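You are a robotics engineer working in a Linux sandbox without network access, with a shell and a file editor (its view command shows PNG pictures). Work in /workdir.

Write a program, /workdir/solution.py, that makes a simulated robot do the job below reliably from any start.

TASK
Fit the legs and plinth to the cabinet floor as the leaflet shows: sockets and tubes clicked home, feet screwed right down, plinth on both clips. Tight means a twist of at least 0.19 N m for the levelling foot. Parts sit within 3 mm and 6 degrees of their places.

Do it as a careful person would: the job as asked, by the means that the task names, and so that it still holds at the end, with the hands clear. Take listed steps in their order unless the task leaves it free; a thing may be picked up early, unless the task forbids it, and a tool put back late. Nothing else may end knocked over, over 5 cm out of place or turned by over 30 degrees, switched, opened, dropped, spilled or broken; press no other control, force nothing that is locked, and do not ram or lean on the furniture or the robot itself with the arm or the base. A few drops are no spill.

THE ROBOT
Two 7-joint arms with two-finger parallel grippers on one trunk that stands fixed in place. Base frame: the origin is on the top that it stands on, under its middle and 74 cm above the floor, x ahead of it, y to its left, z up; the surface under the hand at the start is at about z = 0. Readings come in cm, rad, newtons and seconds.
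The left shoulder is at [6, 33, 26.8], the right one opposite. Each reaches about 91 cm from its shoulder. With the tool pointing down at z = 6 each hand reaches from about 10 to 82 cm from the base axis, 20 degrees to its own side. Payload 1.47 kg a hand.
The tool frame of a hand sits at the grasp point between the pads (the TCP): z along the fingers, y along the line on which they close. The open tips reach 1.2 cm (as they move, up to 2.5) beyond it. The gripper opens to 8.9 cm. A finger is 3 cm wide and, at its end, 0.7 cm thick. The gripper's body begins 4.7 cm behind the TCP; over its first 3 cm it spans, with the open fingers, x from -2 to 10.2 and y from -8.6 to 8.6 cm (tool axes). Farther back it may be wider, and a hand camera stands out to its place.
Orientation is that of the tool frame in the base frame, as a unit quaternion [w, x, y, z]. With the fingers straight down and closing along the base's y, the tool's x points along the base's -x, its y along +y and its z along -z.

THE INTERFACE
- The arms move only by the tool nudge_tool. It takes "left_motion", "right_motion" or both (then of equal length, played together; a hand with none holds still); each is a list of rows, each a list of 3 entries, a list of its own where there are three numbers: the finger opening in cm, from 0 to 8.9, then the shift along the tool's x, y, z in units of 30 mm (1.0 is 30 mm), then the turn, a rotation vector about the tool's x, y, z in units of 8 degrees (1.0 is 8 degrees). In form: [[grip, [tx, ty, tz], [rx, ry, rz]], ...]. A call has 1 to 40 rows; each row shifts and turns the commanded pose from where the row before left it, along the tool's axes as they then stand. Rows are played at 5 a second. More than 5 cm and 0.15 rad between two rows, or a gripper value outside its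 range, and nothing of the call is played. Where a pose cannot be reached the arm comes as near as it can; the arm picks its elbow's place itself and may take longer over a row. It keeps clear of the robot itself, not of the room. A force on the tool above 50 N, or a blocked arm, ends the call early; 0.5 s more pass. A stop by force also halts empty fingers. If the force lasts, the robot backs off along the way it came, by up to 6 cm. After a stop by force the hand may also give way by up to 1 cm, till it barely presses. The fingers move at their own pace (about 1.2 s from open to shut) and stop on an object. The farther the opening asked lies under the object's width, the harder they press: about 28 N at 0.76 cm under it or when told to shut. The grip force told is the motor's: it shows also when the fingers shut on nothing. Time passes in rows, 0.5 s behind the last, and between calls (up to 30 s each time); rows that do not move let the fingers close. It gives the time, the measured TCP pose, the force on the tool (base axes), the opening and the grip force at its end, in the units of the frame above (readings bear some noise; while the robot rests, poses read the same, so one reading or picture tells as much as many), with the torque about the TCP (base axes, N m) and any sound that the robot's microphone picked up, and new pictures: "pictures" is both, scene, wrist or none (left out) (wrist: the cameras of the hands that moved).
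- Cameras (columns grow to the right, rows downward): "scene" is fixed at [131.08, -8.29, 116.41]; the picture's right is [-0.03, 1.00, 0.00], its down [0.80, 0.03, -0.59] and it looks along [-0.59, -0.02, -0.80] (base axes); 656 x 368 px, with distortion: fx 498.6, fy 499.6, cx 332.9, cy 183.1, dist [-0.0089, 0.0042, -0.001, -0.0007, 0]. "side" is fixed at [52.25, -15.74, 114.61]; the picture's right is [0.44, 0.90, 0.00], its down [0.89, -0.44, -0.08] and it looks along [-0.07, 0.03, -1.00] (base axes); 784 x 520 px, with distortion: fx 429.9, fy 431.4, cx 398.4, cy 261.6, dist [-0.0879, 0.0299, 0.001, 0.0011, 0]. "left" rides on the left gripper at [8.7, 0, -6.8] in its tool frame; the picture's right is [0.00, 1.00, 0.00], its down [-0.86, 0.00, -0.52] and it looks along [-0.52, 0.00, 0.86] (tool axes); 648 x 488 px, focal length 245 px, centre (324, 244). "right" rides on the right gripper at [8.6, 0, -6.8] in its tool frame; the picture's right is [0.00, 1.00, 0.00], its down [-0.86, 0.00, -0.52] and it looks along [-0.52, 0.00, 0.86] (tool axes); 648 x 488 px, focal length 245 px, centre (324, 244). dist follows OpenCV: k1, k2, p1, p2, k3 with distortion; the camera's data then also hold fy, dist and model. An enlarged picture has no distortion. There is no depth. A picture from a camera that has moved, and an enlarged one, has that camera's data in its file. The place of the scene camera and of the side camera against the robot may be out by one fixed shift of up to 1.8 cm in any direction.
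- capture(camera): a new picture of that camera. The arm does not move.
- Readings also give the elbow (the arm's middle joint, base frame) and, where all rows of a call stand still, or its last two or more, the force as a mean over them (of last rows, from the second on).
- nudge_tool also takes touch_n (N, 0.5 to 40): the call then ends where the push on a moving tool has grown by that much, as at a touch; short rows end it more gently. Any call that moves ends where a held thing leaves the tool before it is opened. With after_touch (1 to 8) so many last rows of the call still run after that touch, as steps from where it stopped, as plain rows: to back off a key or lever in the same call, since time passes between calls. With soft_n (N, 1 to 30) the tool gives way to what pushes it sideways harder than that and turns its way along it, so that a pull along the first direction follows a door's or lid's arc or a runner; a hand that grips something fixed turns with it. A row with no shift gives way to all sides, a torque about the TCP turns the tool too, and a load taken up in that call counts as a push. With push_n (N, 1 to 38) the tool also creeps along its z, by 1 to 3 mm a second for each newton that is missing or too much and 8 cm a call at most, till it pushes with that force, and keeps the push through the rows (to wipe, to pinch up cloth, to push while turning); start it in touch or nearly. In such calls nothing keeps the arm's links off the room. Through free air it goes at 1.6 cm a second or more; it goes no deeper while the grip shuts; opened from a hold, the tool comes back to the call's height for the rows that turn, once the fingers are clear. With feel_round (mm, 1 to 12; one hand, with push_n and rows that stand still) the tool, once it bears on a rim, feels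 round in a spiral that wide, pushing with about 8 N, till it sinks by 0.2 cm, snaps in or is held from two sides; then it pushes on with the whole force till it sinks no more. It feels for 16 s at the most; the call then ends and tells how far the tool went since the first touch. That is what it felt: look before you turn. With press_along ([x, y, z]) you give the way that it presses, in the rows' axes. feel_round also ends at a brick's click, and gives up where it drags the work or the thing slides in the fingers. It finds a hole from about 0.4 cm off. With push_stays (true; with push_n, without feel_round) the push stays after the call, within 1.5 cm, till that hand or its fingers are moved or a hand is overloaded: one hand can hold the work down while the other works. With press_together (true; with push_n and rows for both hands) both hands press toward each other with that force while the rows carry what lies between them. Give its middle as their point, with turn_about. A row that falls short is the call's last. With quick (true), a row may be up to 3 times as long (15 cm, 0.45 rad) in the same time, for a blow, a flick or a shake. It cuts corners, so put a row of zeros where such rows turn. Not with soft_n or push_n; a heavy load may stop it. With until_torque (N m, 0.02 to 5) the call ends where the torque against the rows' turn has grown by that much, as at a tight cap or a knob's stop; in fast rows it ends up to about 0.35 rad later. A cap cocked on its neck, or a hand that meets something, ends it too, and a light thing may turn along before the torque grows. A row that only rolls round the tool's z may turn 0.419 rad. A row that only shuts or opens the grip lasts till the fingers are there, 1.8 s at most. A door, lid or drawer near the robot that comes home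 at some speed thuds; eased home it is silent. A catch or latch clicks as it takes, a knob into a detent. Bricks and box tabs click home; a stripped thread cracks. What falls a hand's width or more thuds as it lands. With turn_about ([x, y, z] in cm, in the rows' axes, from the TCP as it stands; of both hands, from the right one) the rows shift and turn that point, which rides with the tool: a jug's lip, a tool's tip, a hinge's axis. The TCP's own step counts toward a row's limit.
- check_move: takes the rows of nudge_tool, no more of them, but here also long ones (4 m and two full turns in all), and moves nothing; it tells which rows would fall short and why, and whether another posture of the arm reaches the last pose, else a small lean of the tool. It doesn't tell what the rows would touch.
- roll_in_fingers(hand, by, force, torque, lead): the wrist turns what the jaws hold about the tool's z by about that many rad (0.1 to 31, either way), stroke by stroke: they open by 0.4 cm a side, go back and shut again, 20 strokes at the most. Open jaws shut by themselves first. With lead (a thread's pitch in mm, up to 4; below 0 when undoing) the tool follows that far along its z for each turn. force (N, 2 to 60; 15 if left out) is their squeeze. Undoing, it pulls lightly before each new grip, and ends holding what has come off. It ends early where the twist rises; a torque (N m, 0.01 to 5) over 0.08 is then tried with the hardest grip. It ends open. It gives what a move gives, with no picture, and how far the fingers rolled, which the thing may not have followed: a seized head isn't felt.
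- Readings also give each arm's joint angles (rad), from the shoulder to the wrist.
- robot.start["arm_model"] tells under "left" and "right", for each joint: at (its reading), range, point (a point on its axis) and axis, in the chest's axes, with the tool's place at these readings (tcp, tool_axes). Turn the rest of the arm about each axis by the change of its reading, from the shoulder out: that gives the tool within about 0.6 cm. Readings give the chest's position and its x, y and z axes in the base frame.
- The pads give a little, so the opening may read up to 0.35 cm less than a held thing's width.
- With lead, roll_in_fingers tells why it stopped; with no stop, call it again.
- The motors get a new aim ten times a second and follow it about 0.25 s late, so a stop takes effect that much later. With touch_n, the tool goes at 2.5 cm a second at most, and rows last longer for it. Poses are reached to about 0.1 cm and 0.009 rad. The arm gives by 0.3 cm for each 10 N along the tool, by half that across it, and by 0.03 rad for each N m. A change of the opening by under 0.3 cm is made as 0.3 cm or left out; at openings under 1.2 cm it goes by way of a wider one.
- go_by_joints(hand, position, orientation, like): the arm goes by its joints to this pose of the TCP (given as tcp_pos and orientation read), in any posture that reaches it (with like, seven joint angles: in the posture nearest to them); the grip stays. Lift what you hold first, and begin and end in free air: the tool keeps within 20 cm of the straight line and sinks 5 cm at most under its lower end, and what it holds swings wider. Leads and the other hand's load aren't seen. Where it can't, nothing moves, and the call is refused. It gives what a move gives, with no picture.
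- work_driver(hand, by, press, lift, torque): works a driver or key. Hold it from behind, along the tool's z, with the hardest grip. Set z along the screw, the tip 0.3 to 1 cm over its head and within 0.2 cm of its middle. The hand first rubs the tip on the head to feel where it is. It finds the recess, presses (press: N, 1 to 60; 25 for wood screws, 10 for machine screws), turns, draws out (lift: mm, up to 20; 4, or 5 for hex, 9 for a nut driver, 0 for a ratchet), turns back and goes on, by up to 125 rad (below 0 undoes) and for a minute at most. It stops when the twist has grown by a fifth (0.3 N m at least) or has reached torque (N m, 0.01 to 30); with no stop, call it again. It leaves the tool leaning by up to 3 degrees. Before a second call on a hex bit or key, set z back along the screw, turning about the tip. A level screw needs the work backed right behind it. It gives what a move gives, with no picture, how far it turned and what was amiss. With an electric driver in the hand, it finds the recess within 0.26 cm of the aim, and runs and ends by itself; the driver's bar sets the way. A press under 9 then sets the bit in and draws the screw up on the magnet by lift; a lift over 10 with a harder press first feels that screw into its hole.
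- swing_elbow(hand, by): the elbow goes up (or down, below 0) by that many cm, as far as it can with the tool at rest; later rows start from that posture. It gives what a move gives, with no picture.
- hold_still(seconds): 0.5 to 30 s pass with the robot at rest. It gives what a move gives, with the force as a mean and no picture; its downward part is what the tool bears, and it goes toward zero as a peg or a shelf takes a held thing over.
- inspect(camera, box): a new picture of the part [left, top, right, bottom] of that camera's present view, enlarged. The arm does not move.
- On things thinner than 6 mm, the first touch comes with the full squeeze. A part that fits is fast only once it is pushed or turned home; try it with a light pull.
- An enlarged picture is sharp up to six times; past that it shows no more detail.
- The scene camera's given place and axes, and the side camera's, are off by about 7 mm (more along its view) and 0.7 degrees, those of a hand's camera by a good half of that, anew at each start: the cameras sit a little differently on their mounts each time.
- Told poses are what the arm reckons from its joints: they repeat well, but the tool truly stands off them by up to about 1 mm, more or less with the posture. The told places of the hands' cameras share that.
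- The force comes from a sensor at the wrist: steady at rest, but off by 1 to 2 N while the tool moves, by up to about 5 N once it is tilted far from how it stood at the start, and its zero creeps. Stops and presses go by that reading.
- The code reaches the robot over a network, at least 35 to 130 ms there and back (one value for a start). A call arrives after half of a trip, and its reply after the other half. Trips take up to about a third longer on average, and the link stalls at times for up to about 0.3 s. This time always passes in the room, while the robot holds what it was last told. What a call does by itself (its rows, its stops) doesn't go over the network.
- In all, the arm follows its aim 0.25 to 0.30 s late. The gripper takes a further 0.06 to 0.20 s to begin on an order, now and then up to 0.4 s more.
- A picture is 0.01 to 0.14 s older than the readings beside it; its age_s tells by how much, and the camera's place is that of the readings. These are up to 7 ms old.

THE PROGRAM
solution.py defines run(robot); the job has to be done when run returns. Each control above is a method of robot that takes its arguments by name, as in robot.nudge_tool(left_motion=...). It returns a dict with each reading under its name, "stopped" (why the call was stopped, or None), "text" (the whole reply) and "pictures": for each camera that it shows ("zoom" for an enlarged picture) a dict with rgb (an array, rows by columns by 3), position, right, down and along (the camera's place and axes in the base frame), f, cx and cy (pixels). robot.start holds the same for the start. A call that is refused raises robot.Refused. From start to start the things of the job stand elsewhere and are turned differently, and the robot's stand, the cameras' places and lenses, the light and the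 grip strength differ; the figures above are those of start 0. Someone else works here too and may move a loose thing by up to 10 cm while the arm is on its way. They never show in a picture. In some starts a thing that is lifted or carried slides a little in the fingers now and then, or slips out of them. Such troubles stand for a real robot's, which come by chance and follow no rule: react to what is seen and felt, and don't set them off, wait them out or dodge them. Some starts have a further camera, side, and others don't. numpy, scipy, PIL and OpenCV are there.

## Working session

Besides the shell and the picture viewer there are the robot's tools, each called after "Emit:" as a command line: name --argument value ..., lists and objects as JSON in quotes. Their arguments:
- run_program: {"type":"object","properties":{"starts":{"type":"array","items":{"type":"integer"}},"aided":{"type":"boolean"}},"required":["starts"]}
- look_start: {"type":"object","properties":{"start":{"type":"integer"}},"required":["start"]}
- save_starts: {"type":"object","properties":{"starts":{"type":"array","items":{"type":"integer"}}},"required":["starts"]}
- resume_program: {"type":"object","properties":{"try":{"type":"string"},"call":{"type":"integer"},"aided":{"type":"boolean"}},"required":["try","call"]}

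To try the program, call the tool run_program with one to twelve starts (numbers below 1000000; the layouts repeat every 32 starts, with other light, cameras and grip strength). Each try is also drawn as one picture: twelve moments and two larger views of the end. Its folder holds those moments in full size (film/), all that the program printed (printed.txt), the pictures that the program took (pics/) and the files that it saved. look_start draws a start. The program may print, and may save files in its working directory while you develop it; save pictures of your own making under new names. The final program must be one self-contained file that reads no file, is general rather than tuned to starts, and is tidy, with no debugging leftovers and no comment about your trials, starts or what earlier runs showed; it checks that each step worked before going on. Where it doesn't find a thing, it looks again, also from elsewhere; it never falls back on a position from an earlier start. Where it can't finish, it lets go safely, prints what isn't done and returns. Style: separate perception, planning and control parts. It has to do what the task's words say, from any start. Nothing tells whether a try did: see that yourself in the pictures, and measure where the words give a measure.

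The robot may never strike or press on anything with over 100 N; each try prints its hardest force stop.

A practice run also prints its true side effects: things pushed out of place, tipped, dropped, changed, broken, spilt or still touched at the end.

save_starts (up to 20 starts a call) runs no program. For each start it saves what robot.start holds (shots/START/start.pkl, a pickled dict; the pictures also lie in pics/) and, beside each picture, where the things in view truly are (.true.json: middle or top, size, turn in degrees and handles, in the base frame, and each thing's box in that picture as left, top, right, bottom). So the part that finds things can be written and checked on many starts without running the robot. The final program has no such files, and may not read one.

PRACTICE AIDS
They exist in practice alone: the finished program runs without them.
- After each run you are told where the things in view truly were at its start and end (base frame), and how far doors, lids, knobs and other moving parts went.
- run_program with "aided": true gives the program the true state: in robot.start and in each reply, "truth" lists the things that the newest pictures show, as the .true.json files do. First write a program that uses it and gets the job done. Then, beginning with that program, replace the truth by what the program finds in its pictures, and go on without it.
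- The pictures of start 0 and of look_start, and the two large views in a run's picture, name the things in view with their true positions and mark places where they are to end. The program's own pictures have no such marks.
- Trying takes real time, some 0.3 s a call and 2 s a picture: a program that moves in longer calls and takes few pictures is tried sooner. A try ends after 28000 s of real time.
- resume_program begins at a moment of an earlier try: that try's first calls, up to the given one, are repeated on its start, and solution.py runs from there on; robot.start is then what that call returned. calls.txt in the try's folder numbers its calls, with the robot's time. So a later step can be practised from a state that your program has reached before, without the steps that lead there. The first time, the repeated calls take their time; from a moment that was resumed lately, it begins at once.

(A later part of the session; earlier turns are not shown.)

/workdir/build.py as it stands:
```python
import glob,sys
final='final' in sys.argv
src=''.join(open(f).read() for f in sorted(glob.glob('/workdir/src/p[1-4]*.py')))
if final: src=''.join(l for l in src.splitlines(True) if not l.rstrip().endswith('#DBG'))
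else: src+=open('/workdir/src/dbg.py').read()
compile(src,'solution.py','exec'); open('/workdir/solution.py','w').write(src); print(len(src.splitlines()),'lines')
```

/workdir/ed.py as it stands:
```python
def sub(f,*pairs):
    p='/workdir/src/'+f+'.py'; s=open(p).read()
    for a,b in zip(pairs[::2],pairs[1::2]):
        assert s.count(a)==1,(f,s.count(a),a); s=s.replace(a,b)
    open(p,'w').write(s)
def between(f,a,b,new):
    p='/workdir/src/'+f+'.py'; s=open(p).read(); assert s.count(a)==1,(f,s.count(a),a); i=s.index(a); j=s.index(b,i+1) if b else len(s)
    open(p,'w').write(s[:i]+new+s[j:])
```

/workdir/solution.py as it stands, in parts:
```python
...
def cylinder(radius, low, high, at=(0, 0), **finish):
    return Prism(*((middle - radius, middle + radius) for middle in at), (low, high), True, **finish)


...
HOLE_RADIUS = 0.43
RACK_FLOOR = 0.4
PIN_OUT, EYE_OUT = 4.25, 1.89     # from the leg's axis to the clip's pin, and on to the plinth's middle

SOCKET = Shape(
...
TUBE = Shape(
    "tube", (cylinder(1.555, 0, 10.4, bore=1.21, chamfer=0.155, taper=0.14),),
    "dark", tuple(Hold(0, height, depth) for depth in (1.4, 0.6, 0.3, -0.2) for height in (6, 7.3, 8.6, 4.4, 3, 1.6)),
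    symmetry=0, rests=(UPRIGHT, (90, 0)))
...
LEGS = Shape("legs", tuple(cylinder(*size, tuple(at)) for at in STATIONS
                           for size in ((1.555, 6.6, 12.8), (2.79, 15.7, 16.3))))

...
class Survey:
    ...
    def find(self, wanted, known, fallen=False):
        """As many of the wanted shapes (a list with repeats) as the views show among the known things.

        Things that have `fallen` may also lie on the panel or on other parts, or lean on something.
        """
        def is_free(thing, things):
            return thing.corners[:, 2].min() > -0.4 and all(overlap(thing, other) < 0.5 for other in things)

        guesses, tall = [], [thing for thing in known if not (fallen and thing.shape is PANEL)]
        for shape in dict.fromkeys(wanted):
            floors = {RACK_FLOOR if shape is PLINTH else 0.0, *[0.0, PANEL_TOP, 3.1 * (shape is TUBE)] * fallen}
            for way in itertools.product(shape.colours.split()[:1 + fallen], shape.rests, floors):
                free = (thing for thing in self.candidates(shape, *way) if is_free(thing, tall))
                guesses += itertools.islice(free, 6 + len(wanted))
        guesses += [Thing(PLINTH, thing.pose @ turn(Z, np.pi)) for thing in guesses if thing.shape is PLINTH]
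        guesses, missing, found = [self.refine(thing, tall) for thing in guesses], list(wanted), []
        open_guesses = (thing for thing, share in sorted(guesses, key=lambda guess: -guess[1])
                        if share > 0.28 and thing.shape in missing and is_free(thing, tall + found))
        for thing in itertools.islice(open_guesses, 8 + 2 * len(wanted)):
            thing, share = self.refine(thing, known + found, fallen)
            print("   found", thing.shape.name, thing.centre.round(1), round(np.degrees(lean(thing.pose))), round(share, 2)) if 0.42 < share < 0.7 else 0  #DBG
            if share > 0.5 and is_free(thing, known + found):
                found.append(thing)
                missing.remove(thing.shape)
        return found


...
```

Emit:
run_program --starts '[251,252,253,254,255,256,257,258,260,262]'

```text
start 251: the program ran to its end; ended at 1133 s after 603 calls; force stops 0; side effects: none; picture: runs/043_start251/film.png
truly, at the start (base frame, cm): plinth clip middle [35.6, 14.4, 1.9], turned 27.0 degrees; plinth clip middle [23.2, 20.2, 1.9], turned 110.0 degrees; plinth board middle [69.3, -40.3, 7.5], turned 45.0 degrees; leg socket middle [21.3, 1.3, 2.1], turned 148.0 degrees; leg tube middle [63.7, -17.8, 1.5], turned 13.0 degrees; levelling foot middle [54.8, -28.9, 2.5], turned 135.0 degrees; leg socket middle [27.0, 7.9, 2.1], turned 149.0 degrees; leg tube middle [70.6, -21.3, 5.2], turned 144.0 degrees; levelling foot middle [61.7, -33.7, 2.5], turned 74.0 degrees; leg socket middle [8.5, -10.5, 2.1], turned -41.0 degrees; leg tube middle [61.2, -24.1, 5.2], turned 135.0 degrees; levelling foot middle [43.6, -42.9, 2.5], turned -47.0 degrees; leg socket middle [7.1, 9.6, 2.1], turned 117.0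 degrees; leg tube middle [67.1, -33.6, 1.5], turned -134.0 degrees; levelling foot middle [50.0, -37.7, 2.5], turned 113.0 degrees; cabinet floor panel middle [40.4, -11.2, 0.9], turned 135.0 degrees
truly, at the end (base frame, cm): plinth clip middle [42.2, -23.5, 6.9], turned 135.0 degrees; plinth clip middle [28.1, -9.3, 6.9], turned 135.0 degrees; plinth board middle [32.4, -19.1, 8.9], turned 135.0 degrees; leg socket middle [43.2, -22.5, 3.0], turned 134.0 degrees; leg tube middle [43.2, -22.5, 7.6], turned 29.0 degrees; levelling foot middle [39.8, 2.3, 13.9], turned 141.0 degrees; leg socket middle [53.9, -12.0, 3.0], turned 135.0 degrees; leg tube middle [39.8, 2.3, 7.6], turned 161.0 degrees; levelling foot middle [43.2, -22.5, 13.9], turned 98.0 degrees; leg socket middle [39.8, 2.3, 3.0], turned -45.0 degrees; leg tube middle [29.2, -8.3, 7.6], turned 154.0 degrees; levelling foot middle [29.2, -8.3, 13.9], turned -26.0 degrees; leg socket middle [29.2, -8.3, 3.0], turned 135.0 degrees; leg tube middle [53.9, -12.0, 7.6], turned -45.0 degrees; levelling foot middle [53.9, -12.0, 13.9], turned 136.0 degrees; cabinet leaflet middle [30.9, -58.2, 13.3], turned 151.0 degrees
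Trying again: a foot is not where it was.

start 252: the program ran to its end; ended at 1147 s after 604 calls; force stops 0; side effects: none; picture: runs/043_start252/film.png
truly, at the start (base frame, cm): plinth clip middle [30.6, 12.0, 1.9], turned 167.0 degrees; plinth clip middle [16.7, 18.3, 1.9], turned 49.0 degrees; plinth board middle [65.7, -43.8, 7.5], turned 45.0 degrees; leg socket middle [24.4, 3.1, 2.1], turned 149.0 degrees; leg tube middle [62.7, -16.2, 1.5], turned 51.0 degrees; levelling foot middle [51.3, -32.0, 2.5], turned 141.0 degrees; leg socket middle [19.9, 9.6, 2.1], turned 122.0 degrees; leg tube middle [69.0, -30.8, 1.5], turned 50.0 degrees; levelling foot middle [51.7, -47.7, 2.5], turned 156.0 degrees; leg socket middle [11.7, -5.5, 2.1], turned -80.0 degrees; leg tube middle [53.9, -23.9, 5.2], turned -31.0 degrees; levelling foot middle [14.4, -22.1, 2.5], turned 38.0 degrees; leg socket middle [10.0, 4.9, 2.1], turned 106.0 degrees; leg tube middle [64.2, -25.0, 1.5], turned -133.0 degrees; levelling foot middle [43.2, -39.7, 2.5], turned -135.0 degrees; cabinet floor panel middle [36.9, -14.7, 0.9], turned 135.0 degrees
truly, at the end (base frame, cm): plinth clip middle [38.6, -27.0, 6.9], turned 135.0 degrees; plinth clip middle [24.6, -12.9, 6.9], turned 134.0 degrees; plinth board middle [28.9, -22.6, 8.9], turned 135.0 degrees; leg socket middle [36.3, -1.3, 3.0], turned 135.0 degrees; leg tube middle [39.7, -26.0, 7.6], turned 55.0 degrees; levelling foot middle [36.3, -1.3, 13.9], turned 153.0 degrees; leg socket middle [50.4, -15.5, 3.0], turned 45.0 degrees; leg tube middle [50.4, -15.5, 7.6], turned 32.0 degrees; levelling foot middle [25.6, -11.8, 13.9], turned -88.0 degrees; leg socket middle [39.7, -26.0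, 3.0], turned -136.0 degrees; leg tube middle [25.6, -11.8, 7.6], turned -21.0 degrees; levelling foot middle [39.7, -26.0, 13.9], turned -26.0 degrees; leg socket middle [25.6, -11.8, 3.0], turned 135.0 degrees; leg tube middle [36.3, -1.3, 7.6], turned -15.0 degrees; levelling foot middle [50.4, -15.5, 13.9], turned -123.0 degrees; cabinet leaflet middle [31.6, -58.8, 13.3], turned 143.0 degrees

start 253: the program ran to its end; ended at 1092 s after 589 calls; force stops 0; side effects: none; picture: runs/043_start253/film.png
truly, at the start (base frame, cm): plinth clip middle [30.5, 11.4, 1.9], turned 68.0 degrees; plinth clip middle [18.4, 25.2, 1.9], turned 111.0 degrees; plinth board middle [69.3, -40.3, 7.5], turned 45.0 degrees; leg socket middle [21.1, 6.7, 2.1], turned 128.0 degrees; leg tube middle [61.4, -7.5, 1.5], turned -52.0 degrees; levelling foot middle [46.1, -46.1, 2.5], turned 31.0 degrees; leg socket middle [25.0, 20.6, 2.1], turned -152.0 degrees; leg tube middle [70.1, -18.4, 1.5], turned 116.0 degrees; levelling foot middle [81.0, -44.8, 2.5], turned 136.0 degrees; leg socket middle [18.6, -2.0, 2.1], turned -120.0 degrees; leg tube middle [62.6, -21.6, 1.5], turned 19.0 degrees; levelling foot middle [46.0, -33.4, 2.5], turned -147.0 degrees; leg socket middle [9.1, 3.1, 2.1], turned 131.0 degrees; leg tube middle [58.8, -27.4, 1.5], turned -176.0 degrees; levelling foot middle [56.4, -42.7, 2.5], turned 127.0 degrees; cabinet floor panel middle [40.4, -11.2, 0.9], turned 135.0 degrees
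truly, at the end (base frame, cm): plinth clip middle [42.2, -23.6, 6.9], turned 136.0 degrees; plinth clip middle [28.2, -9.3, 6.9], turned 136.0 degrees; plinth board middle [32.5, -19.1, 8.9], turned 134.0 degrees; leg socket middle [43.2, -22.5, 3.0], turned 45.0 degrees; leg tube middle [53.9, -12.0, 7.6], turned 95.0 degrees; levelling foot middle [29.2, -8.3, 13.9], turned 54.0 degrees; leg socket middle [53.9, -12.0, 3.0], turned 135.0 degrees; leg tube middle [43.2, -22.5, 7.6], turned 0.0 degrees; levelling foot middle [43.2, -22.5, 13.9], turned -147.0 degrees; leg socket middle [39.8, 2.3, 3.0], turned -135.0 degrees; leg tube middle [29.2, -8.3, 7.6], turned -17.0 degrees; levelling foot middle [39.8, 2.3, 13.9], turned -131.0 degrees; leg socket middle [29.2, -8.3, 3.0], turned 135.0 degrees; leg tube middle [39.8, 2.3, 7.6], turned 155.0 degrees; levelling foot middle [53.9, -12.0, 13.9], turned -160.0 degrees; cabinet leaflet middle [27.0, -58.0, 13.3], turned 153.0 degrees

start 254: the program ran to its end; ended at 1144 s after 606 calls; force stops 0; side effects: none; picture: runs/043_start254/film.png
truly, at the start (base frame, cm): plinth clip middle [34.1, 16.8, 1.9], turned 118.0 degrees; plinth clip middle [22.7, 22.1, 1.9], turned -20.0 degrees; plinth board middle [72.8, -36.7, 7.5], turned 45.0 degrees; leg socket middle [26.9, 7.4, 2.1], turned 141.0 degrees; leg tube middle [72.1, -10.7, 1.5], turned 26.0 degrees; levelling foot middle [73.3, -27.9, 2.5], turned -46.0 degrees; leg socket middle [4.2, 15.6, 2.1], turned 13.0 degrees; leg tube middle [74.0, -16.0, 1.5], turned 172.0 degrees; levelling foot middle [64.0, -34.9, 2.5], turned 134.0 degrees; leg socket middle [17.9, -12.8, 2.1], turned -57.0 degrees; leg tube middle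 [62.9, -23.1, 1.5], turned -140.0 degrees; levelling foot middle [47.5, -38.4, 2.5], turned 21.0 degrees; leg socket middle [17.6, 4.9, 2.1], turned 164.0 degrees; leg tube middle [68.8, -23.5, 5.2], turned 135.0 degrees; levelling foot middle [58.3, -40.5, 2.5], turned 120.0 degrees; cabinet leaflet middle [31.1, -52.3, 13.3], turned 139.0 degrees
truly, at the end (base frame, cm): plinth clip middle [45.8, -20.0, 6.9], turned 137.0 degrees; plinth clip middle [31.7, -5.8, 6.9], turned 137.0 degrees; plinth board middle [36.1, -15.7, 8.9], turned 135.0 degrees; leg socket middle [57.4, -8.5, 3.0], turned 45.0 degrees; leg tube middle [46.8, -19.0, 7.6], turned 154.0 degrees; levelling foot middle [46.8, -19.0, 13.9], turned -40.0 degrees; leg socket middle [32.7, -4.8, 3.0], turned 45.0 degrees; leg tube middle [57.4, -8.5, 7.6], turned 94.0 degrees; levelling foot middle [57.4, -8.5, 13.9], turned 170.0 degrees; leg socket middle [43.3, 5.8, 3.0], turned -45.0 degrees; leg tube middle [43.3, 5.8, 7.6], turned -10.0 degrees; levelling foot middle [43.3, 5.8, 13.9], turned 33.0 degrees; leg socket middle [46.8, -19.0, 3.0], turned 135.0 degrees; leg tube middle [32.7, -4.8, 7.6], turned 155.0 degrees; levelling foot middle [32.7, -4.8, 13.9], turned -149.0 degrees; cabinet leaflet middle [31.1, -52.3, 13.3], turned 139.0 degrees
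Trying again: a socket is not where it was.
Trying again: the socket has to be taken another way.

start 255: the program ran to its end; ended at 1210 s after 629 calls; force stops 0; side effects: none; picture: runs/043_start255/film.png
truly, at the start (base frame, cm): plinth clip middle [38.2, 20.8, 1.9], turned -133.0 degrees; plinth clip middle [30.0, 31.7, 1.9], turned 45.0 degrees; plinth board middle [76.3, -33.2, 7.5], turned 45.0 degrees; leg socket middle [25.2, 18.4, 2.1], turned -44.0 degrees; leg tube middle [74.7, -7.2, 1.5], turned 64.0 degrees; levelling foot middle [84.4, -15.1, 2.5], turned -15.0 degrees; leg socket middle [20.6, 27.4, 2.1], turned 61.0 degrees; leg tube middle [77.3, -22.3, 1.5], turned 57.0 degrees; levelling foot middle [54.2, -34.1, 2.5], turned -148.0 degrees; leg socket middle [16.5, -9.9, 2.1], turned -71.0 degrees; leg tube middle [71.6, -17.2, 5.2], turned 145.0 degrees; levelling foot middle [35.2, -21.6, 2.5], turned 108.0 degrees; leg socket middle [9.4, 8.6, 2.1], turned 172.0 degrees; leg tube middle [63.4, -23.2, 1.5], turned -51.0 degrees; levelling foot middle [76.0, -42.7, 2.5], turned -59.0 degrees; cabinet floor panel middle [47.5, -4.1, 0.9], turned 135.0 degrees
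truly, at the end (base frame, cm): plinth clip middle [49.2, -16.5, 6.9], turned 135.0 degrees; plinth clip middle [35.3, -2.2, 6.9], turned 135.0 degrees; plinth board middle [39.5, -12.0, 8.9], turned 134.0 degrees; leg socket middle [60.9, -4.9, 3.0], turned -45.0 degrees; leg tube middle [46.9, 9.3, 7.6], turned -51.0 degrees; levelling foot middle [60.9, -4.9, 13.9], turned 7.0 degrees; leg socket middle [36.2, -1.2, 3.0], turned -45.0 degrees; leg tube middle [60.9, -4.9, 7.6], turned 57.0 degrees; levelling foot middle [36.2, -1.2, 13.9], turned -140.0 degrees; leg socket middle [50.3, -15.4, 3.0], turned -135.0 degrees; leg tube middle [36.2, -1.2, 7.6], turned 154.0 degrees; levelling foot middle [46.9, 9.3, 13.9], turned 130.0 degrees; leg socket middle [46.9, 9.3, 3.0], turned -135.0 degrees; leg tube middle [50.3, -15.4, 7.6], turned 69.0 degrees; levelling foot middle [50.3, -15.4, 13.9], turned -51.0 degrees; cabinet leaflet middle [46.8, -52.5, 13.3], turned 135.0 degrees
Trying again: the socket has to be taken another way.

start 256: the program ran to its end; ended at 1075 s after 585 calls; force stops 0; side effects: none; picture: runs/043_start256/film.png
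truly, at the start (base frame, cm): plinth clip middle [31.6, 12.2, 1.9], turned 56.0 degrees; plinth clip middle [6.9, 20.8, 1.9], turned 22.0 degrees; plinth board middle [69.3, -40.3, 7.5], turned 45.0 degrees; leg socket middle [25.5, 8.0, 2.1], turned 120.0 degrees; leg tube middle [62.4, -15.9, 1.5], turned -58.0 degrees; levelling foot middle [55.1, -37.9, 2.5], turned -31.0 degrees; leg socket middle [22.2, 16.4, 2.1], turned 148.0 degrees; leg tube middle [78.2, -23.3, 1.5], turned 26.0 degrees; levelling foot middle [43.2, -41.1, 2.5], turned -39.0 degrees; leg socket middle [15.4, -4.1, 2.1], turned -165.0 degrees; leg tube middle [60.2, -22.5, 1.5], turned -3.0 degrees; levelling foot middle [33.4, -39.0, 2.5], turned -162.0 degrees; leg socket middle [10.0, 8.7, 2.1], turned -42.0 degrees; leg tube middle [67.9, -29.9, 1.5], turned 29.0 degrees; levelling foot middle [80.7, -41.4, 2.5], turned -132.0 degrees; cabinet floor panel middle [40.4, -11.2, 0.9], turned 135.0 degrees
truly, at the end (base frame, cm): plinth clip middle [42.2, -23.4, 6.9], turned 135.0 degrees; plinth clip middle [28.1, -9.2, 6.9], turned 136.0 degrees; plinth board middle [32.6, -19.1, 8.9], turned 135.0 degrees; leg socket middle [39.8, 2.3, 3.0], turned 134.0 degrees; leg tube middle [53.9, -12.0, 7.6], turned 60.0 degrees; levelling foot middle [39.8, 2.3, 13.9], turned -18.0 degrees; leg socket middle [53.9, -12.0, 3.0], turned 135.0 degrees; leg tube middle [29.1, -8.3, 7.6], turned -4.0 degrees; levelling foot middle [29.1, -8.3, 13.9], turned -27.0 degrees; leg socket middle [43.2, -22.5, 3.0], turned 135.0 degrees; leg tube middle [43.2, -22.5, 7.6], turned 140.0 degrees; levelling foot middle [53.9, -12.0, 13.9], turned -155.0 degrees; leg socket middle [29.1, -8.3, 3.0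], turned -45.0 degrees; leg tube middle [39.8, 2.3, 7.6], turned 109.0 degrees; levelling foot middle [43.2, -22.5, 13.9], turned -82.0 degrees; cabinet leaflet middle [26.1, -53.7, 13.3], turned 135.0 degrees

start 257: the program ran to its end; ended at 1107 s after 601 calls; force stops 0; side effects: none; picture: runs/043_start257/film.png
truly, at the start (base frame, cm): plinth clip middle [33.0, 15.0, 1.9], turned 40.0 degrees; plinth clip middle [22.2, 31.1, 1.9], turned -130.0 degrees; plinth board middle [72.8, -36.7, 7.5], turned 45.0 degrees; leg socket middle [26.6, 7.9, 2.1], turned -121.0 degrees; leg tube middle [71.2, -16.6, 5.2], turned 112.0 degrees; levelling foot middle [64.0, -33.1, 2.5], turned -17.0 degrees; leg socket middle [25.7, 22.0, 2.1], turned 78.0 degrees; leg tube middle [79.1, -20.7, 1.5], turned 60.0 degrees; levelling foot middle [40.7, -32.9, 2.5], turned -19.0 degrees; leg socket middle [22.2, 0.2, 2.1], turned -97.0 degrees; leg tube middle [60.7, -19.7, 1.5], turned 21.0 degrees; levelling foot middle [51.9, -27.7, 2.5], turned -60.0 degrees; leg socket middle [15.4, 8.8, 2.1], turned 72.0 degrees; leg tube middle [69.1, -23.4, 5.2], turned 144.0 degrees; levelling foot middle [54.9, -40.9, 2.5], turned 118.0 degrees; cabinet floor panel middle [44.0, -7.6, 0.9], turned 135.0 degrees
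truly, at the end (base frame, cm): plinth clip middle [45.7, -19.9, 6.9], turned 135.0 degrees; plinth clip middle [31.7, -5.7, 6.9], turned 135.0 degrees; plinth board middle [36.0, -15.4, 8.9], turned 134.0 degrees; leg socket middle [46.7, -19.0, 3.0], turned -135.0 degrees; leg tube middle [43.4, 5.8, 7.6], turned 126.0 degrees; levelling foot middle [43.4, 5.8, 13.9], turned -10.0 degrees; leg socket middle [57.4, -8.4, 3.0], turned 45.0 degrees; leg tube middle [57.4, -8.4, 7.6], turned 107.0 degrees; levelling foot middle [32.7, -4.7, 13.9], turned -6.0 degrees; leg socket middle [43.4, 5.8, 3.0], turned -135.0 degrees; leg tube middle [46.7, -19.0, 7.6], turned -129.0 degrees; levelling foot middle [57.4, -8.4, 13.9], turned -54.0 degrees; leg socket middle [32.7, -4.7, 3.0], turned 45.0 degrees; leg tube middle [32.7, -4.7, 7.6], turned 169.0 degrees; levelling foot middle [46.7, -19.0, 13.9], turned 126.0 degrees; cabinet leaflet middle [33.0, -54.9, 13.3], turned 145.0 degrees

start 258: the program ran to its end; ended at 1152 s after 636 calls; force stops 0; side effects: none; picture: runs/043_start258/film.png
truly, at the start (base frame, cm): plinth clip middle [34.1, 13.2, 1.9], turned 66.0 degrees; plinth clip middle [9.7, 23.3, 1.9], turned 111.0 degrees; plinth board middle [72.8, -36.7, 7.5], turned 45.0 degrees; leg socket middle [24.8, 5.6, 2.1], turned -82.0 degrees; leg tube middle [70.2, -11.1, 1.5], turned 40.0 degrees; levelling foot middle [58.9, -24.9, 2.5], turned -61.0 degrees; leg socket middle [26.4, 18.1, 2.1], turned 157.0 degrees; leg tube middle [77.3, -20.2, 1.5], turned 44.0 degrees; levelling foot middle [63.2, -32.4, 2.5], turned -128.0 degrees; leg socket middle [16.6, -16.7, 2.1], turned 172.0 degrees; leg tube middle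 [64.6, -18.3, 5.2], turned 137.0 degrees; levelling foot middle [53.6, -40.0, 2.5], turned 102.0 degrees; leg socket middle [10.0, -1.6, 2.1], turned -52.0 degrees; leg tube middle [71.1, -26.5, 5.2], turned 137.0 degrees; levelling foot middle [76.8, -46.9, 2.5], turned 167.0 degrees; cabinet leaflet middle [42.2, -55.1, 13.3], turned 129.0 degrees
truly, at the end (base frame, cm): plinth clip middle [45.7, -19.9, 6.9], turned 135.0 degrees; plinth clip middle [31.7, -5.8, 6.9], turned 135.0 degrees; plinth board middle [36.0, -15.5, 8.9], turned 135.0 degrees; leg socket middle [46.7, -19.0, 3.0], turned -135.0 degrees; leg tube middle [46.7, -19.0, 7.6], turned -169.0 degrees; levelling foot middle [57.4, -8.4, 13.9], turned -54.0 degrees; leg socket middle [57.4, -8.4, 3.0], turned 135.0 degrees; leg tube middle [57.4, -8.4, 7.6], turned -159.0 degrees; levelling foot middle [43.4, 5.8, 13.9], turned -123.0 degrees; leg socket middle [43.4, 5.8, 3.0], turned -135.0 degrees; leg tube middle [32.7, -4.7, 7.6], turned 147.0 degrees; levelling foot middle [32.7, -4.7, 13.9], turned 108.0 degrees; leg socket middle [32.7, -4.7, 3.0], turned -45.0 degrees; leg tube middle [43.4, 5.8, 7.6], turned -164.0 degrees; levelling foot middle [46.7, -19.0, 13.9], turned -90.0 degrees; cabinet leaflet middle [42.2, -55.1, 13.3], turned 129.0 degrees

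start 260: the program ran to its end; ended at 1210 s after 631 calls; force stops 0; side effects: none; picture: runs/043_start260/film.png
truly, at the start (base frame, cm): plinth clip middle [36.5, 17.9, 1.9], turned 53.0 degrees; plinth clip middle [26.4, 24.2, 1.9], turned 19.0 degrees; plinth board middle [76.3, -33.2, 7.5], turned 45.0 degrees; leg socket middle [30.3, 10.9, 2.1], turned 37.0 degrees; leg tube middle [72.1, -6.2, 1.5], turned 50.0 degrees; levelling foot middle [63.1, -23.2, 2.5], turned 145.0 degrees; leg socket middle [10.2, 14.1, 2.1], turned -124.0 degrees; leg tube middle [84.1, -18.3, 1.5], turned 48.0 degrees; levelling foot middle [55.0, -41.1, 2.5], turned 44.0 degrees; leg socket middle [25.2, 5.8, 2.1], turned -145.0 degrees; leg tube middle [66.4, -16.3, 1.5], turned -92.0 degrees; levelling foot middle [51.6, -31.8, 2.5], turned 158.0 degrees; leg socket middle [15.9, -8.4, 2.1], turned -132.0 degrees; leg tube middle [72.3, -23.5, 1.5], turned -136.0 degrees; levelling foot middle [65.7, -34.2, 2.5], turned 113.0 degrees; cabinet floor panel middle [47.5, -4.1, 0.9], turned 135.0 degrees
truly, at the end (base frame, cm): plinth clip middle [49.3, -16.4, 7.0], turned 137.0 degrees; plinth clip middle [35.3, -2.2, 6.9], turned 138.0 degrees; plinth board middle [39.7, -12.1, 8.9], turned 135.0 degrees; leg socket middle [61.0, -4.8, 3.0], turned 45.0 degrees; leg tube middle [46.9, 9.4, 7.6], turned -78.0 degrees; levelling foot middle [46.9, 9.4, 13.9], turned 156.0 degrees; leg socket middle [36.2, -1.2, 3.0], turned 135.0 degrees; leg tube middle [50.3, -15.4, 7.6], turned -135.0 degrees; levelling foot middle [61.0, -4.8, 13.9], turned 51.0 degrees; leg socket middle [50.3, -15.4, 3.0], turned 135.0 degrees; leg tube middle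 [36.2, -1.2, 7.6], turned 4.0 degrees; levelling foot middle [36.2, -1.2, 13.9], turned 165.0 degrees; leg socket middle [46.9, 9.4, 3.0], turned -135.0 degrees; leg tube middle [61.0, -4.8, 7.6], turned -110.0 degrees; levelling foot middle [50.3, -15.4, 13.9], turned 139.0 degrees; cabinet leaflet middle [34.8, -45.6, 13.3], turned 133.0 degrees
Trying again: the socket has left the fingers.

start 262: the program ran to its end; ended at 1150 s after 648 calls; force stops 0; side effects: none; picture: runs/043_start262/film.png
truly, at the start (base frame, cm): plinth clip middle [37.4, 18.1, 1.9], turned 37.0 degrees; plinth clip middle [23.5, 25.3, 1.9], turned 58.0 degrees; plinth board middle [72.8, -36.7, 7.5], turned 45.0 degrees; leg socket middle [26.5, 15.2, 2.1], turned 137.0 degrees; leg tube middle [67.4, -11.3, 1.5], turned 58.0 degrees; levelling foot middle [42.9, -32.9, 2.5], turned -66.0 degrees; leg socket middle [7.4, 17.6, 2.1], turned 176.0 degrees; leg tube middle [78.0, -20.9, 1.5], turned -77.0 degrees; levelling foot middle [54.5, -30.1, 2.5], turned -115.0 degrees; leg socket middle [21.6, 6.0, 2.1], turned 106.0 degrees; leg tube middle [60.5, -22.3, 1.5], turned 171.0 degrees; levelling foot middle [51.8, -42.0, 2.5], turned 98.0 degrees; leg socket middle [18.7, 18.3, 2.1], turned -108.0 degrees; leg tube middle [73.0, -28.4, 1.5], turned -119.0 degrees; levelling foot middle [63.4, -34.9, 2.5], turned 123.0 degrees; cabinet floor panel middle [44.0, -7.6, 0.9], turned 135.0 degrees
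truly, at the end (base frame, cm): plinth clip middle [45.7, -20.0, 6.9], turned 135.0 degrees; plinth clip middle [31.7, -5.7, 6.9], turned 136.0 degrees; plinth board middle [36.0, -15.5, 8.9], turned 134.0 degrees; leg socket middle [57.4, -8.4, 3.0], turned 135.0 degrees; leg tube middle [46.7, -19.0, 7.6], turned 75.0 degrees; levelling foot middle [32.7, -4.7, 13.9], turned -55.0 degrees; leg socket middle [32.7, -4.7, 3.0], turned -135.0 degrees; leg tube middle [43.4, 5.8, 7.6], turned -1.0 degrees; levelling foot middle [43.4, 5.8, 13.9], turned -104.0 degrees; leg socket middle [46.7, -19.0, 3.0], turned 44.0 degrees; leg tube middle [32.7, -4.7, 7.6], turned 148.0 degrees; levelling foot middle [57.4, -8.4, 13.9], turned 109.0 degrees; leg socket middle [43.4, 5.8, 3.0], turned -135.0 degrees; leg tube middle [57.4, -8.4, 7.6], turned -6.0 degrees; levelling foot middle [46.7, -19.0, 13.9], turned 126.0 degrees; cabinet leaflet middle [32.1, -50.7, 13.3], turned 128.0 degrees
Trying again: a socket is not where it was.
```

```bash
cd /workdir && python3 - <<'EOF'
from ed import *
sub('p2c','3.1 * (shape is TUBE)','TUBE_WIDTH * (shape is TUBE)')
sub('p1_base','RACK_FLOOR = 0.4\n','RACK_FLOOR = 0.4\nTUBE_WIDTH = 3.11\n','cylinder(1.555, 0, 10.4','cylinder(TUBE_WIDTH / 2, 0, 10.4','((1.555, 6.6, 12.8)','((TUBE_WIDTH / 2, 6.6, 12.8)')
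EOF
python3 build.py final && python3 tmp/lint.py; awk 'length>120' solution.py | wc -l; grep -n -i "DBG\|open(\|pickle\|truth\|print(\|trial\|start [0-9]" solution.py | cut -c1-160; cp solution.py tmp/final_044.py; cp -r src tmp/src_044; md5sum solution.py
```

```text
2193 lines
defined once only ['run']
undefined set()
attr never read []
triple blank []
0
891:        trials = pose(0.5 * shifts, Rotation.from_rotvec(turns / shape.reach).as_matrix())
892:        poses = poses[np.arange(len(poses)), merits.argmax(axis=1), None] @ trials
2170:                print(f"Trying again: {setback}.")
2190:        print(f"Giving up: {setback}.")
2191:        print("Not done:", ", ".join(f"{shape.name} {station + 1}" for shape, station in fitter.to_do))
a6b0043fffff902027ff2abc467f27c0  solution.py
```

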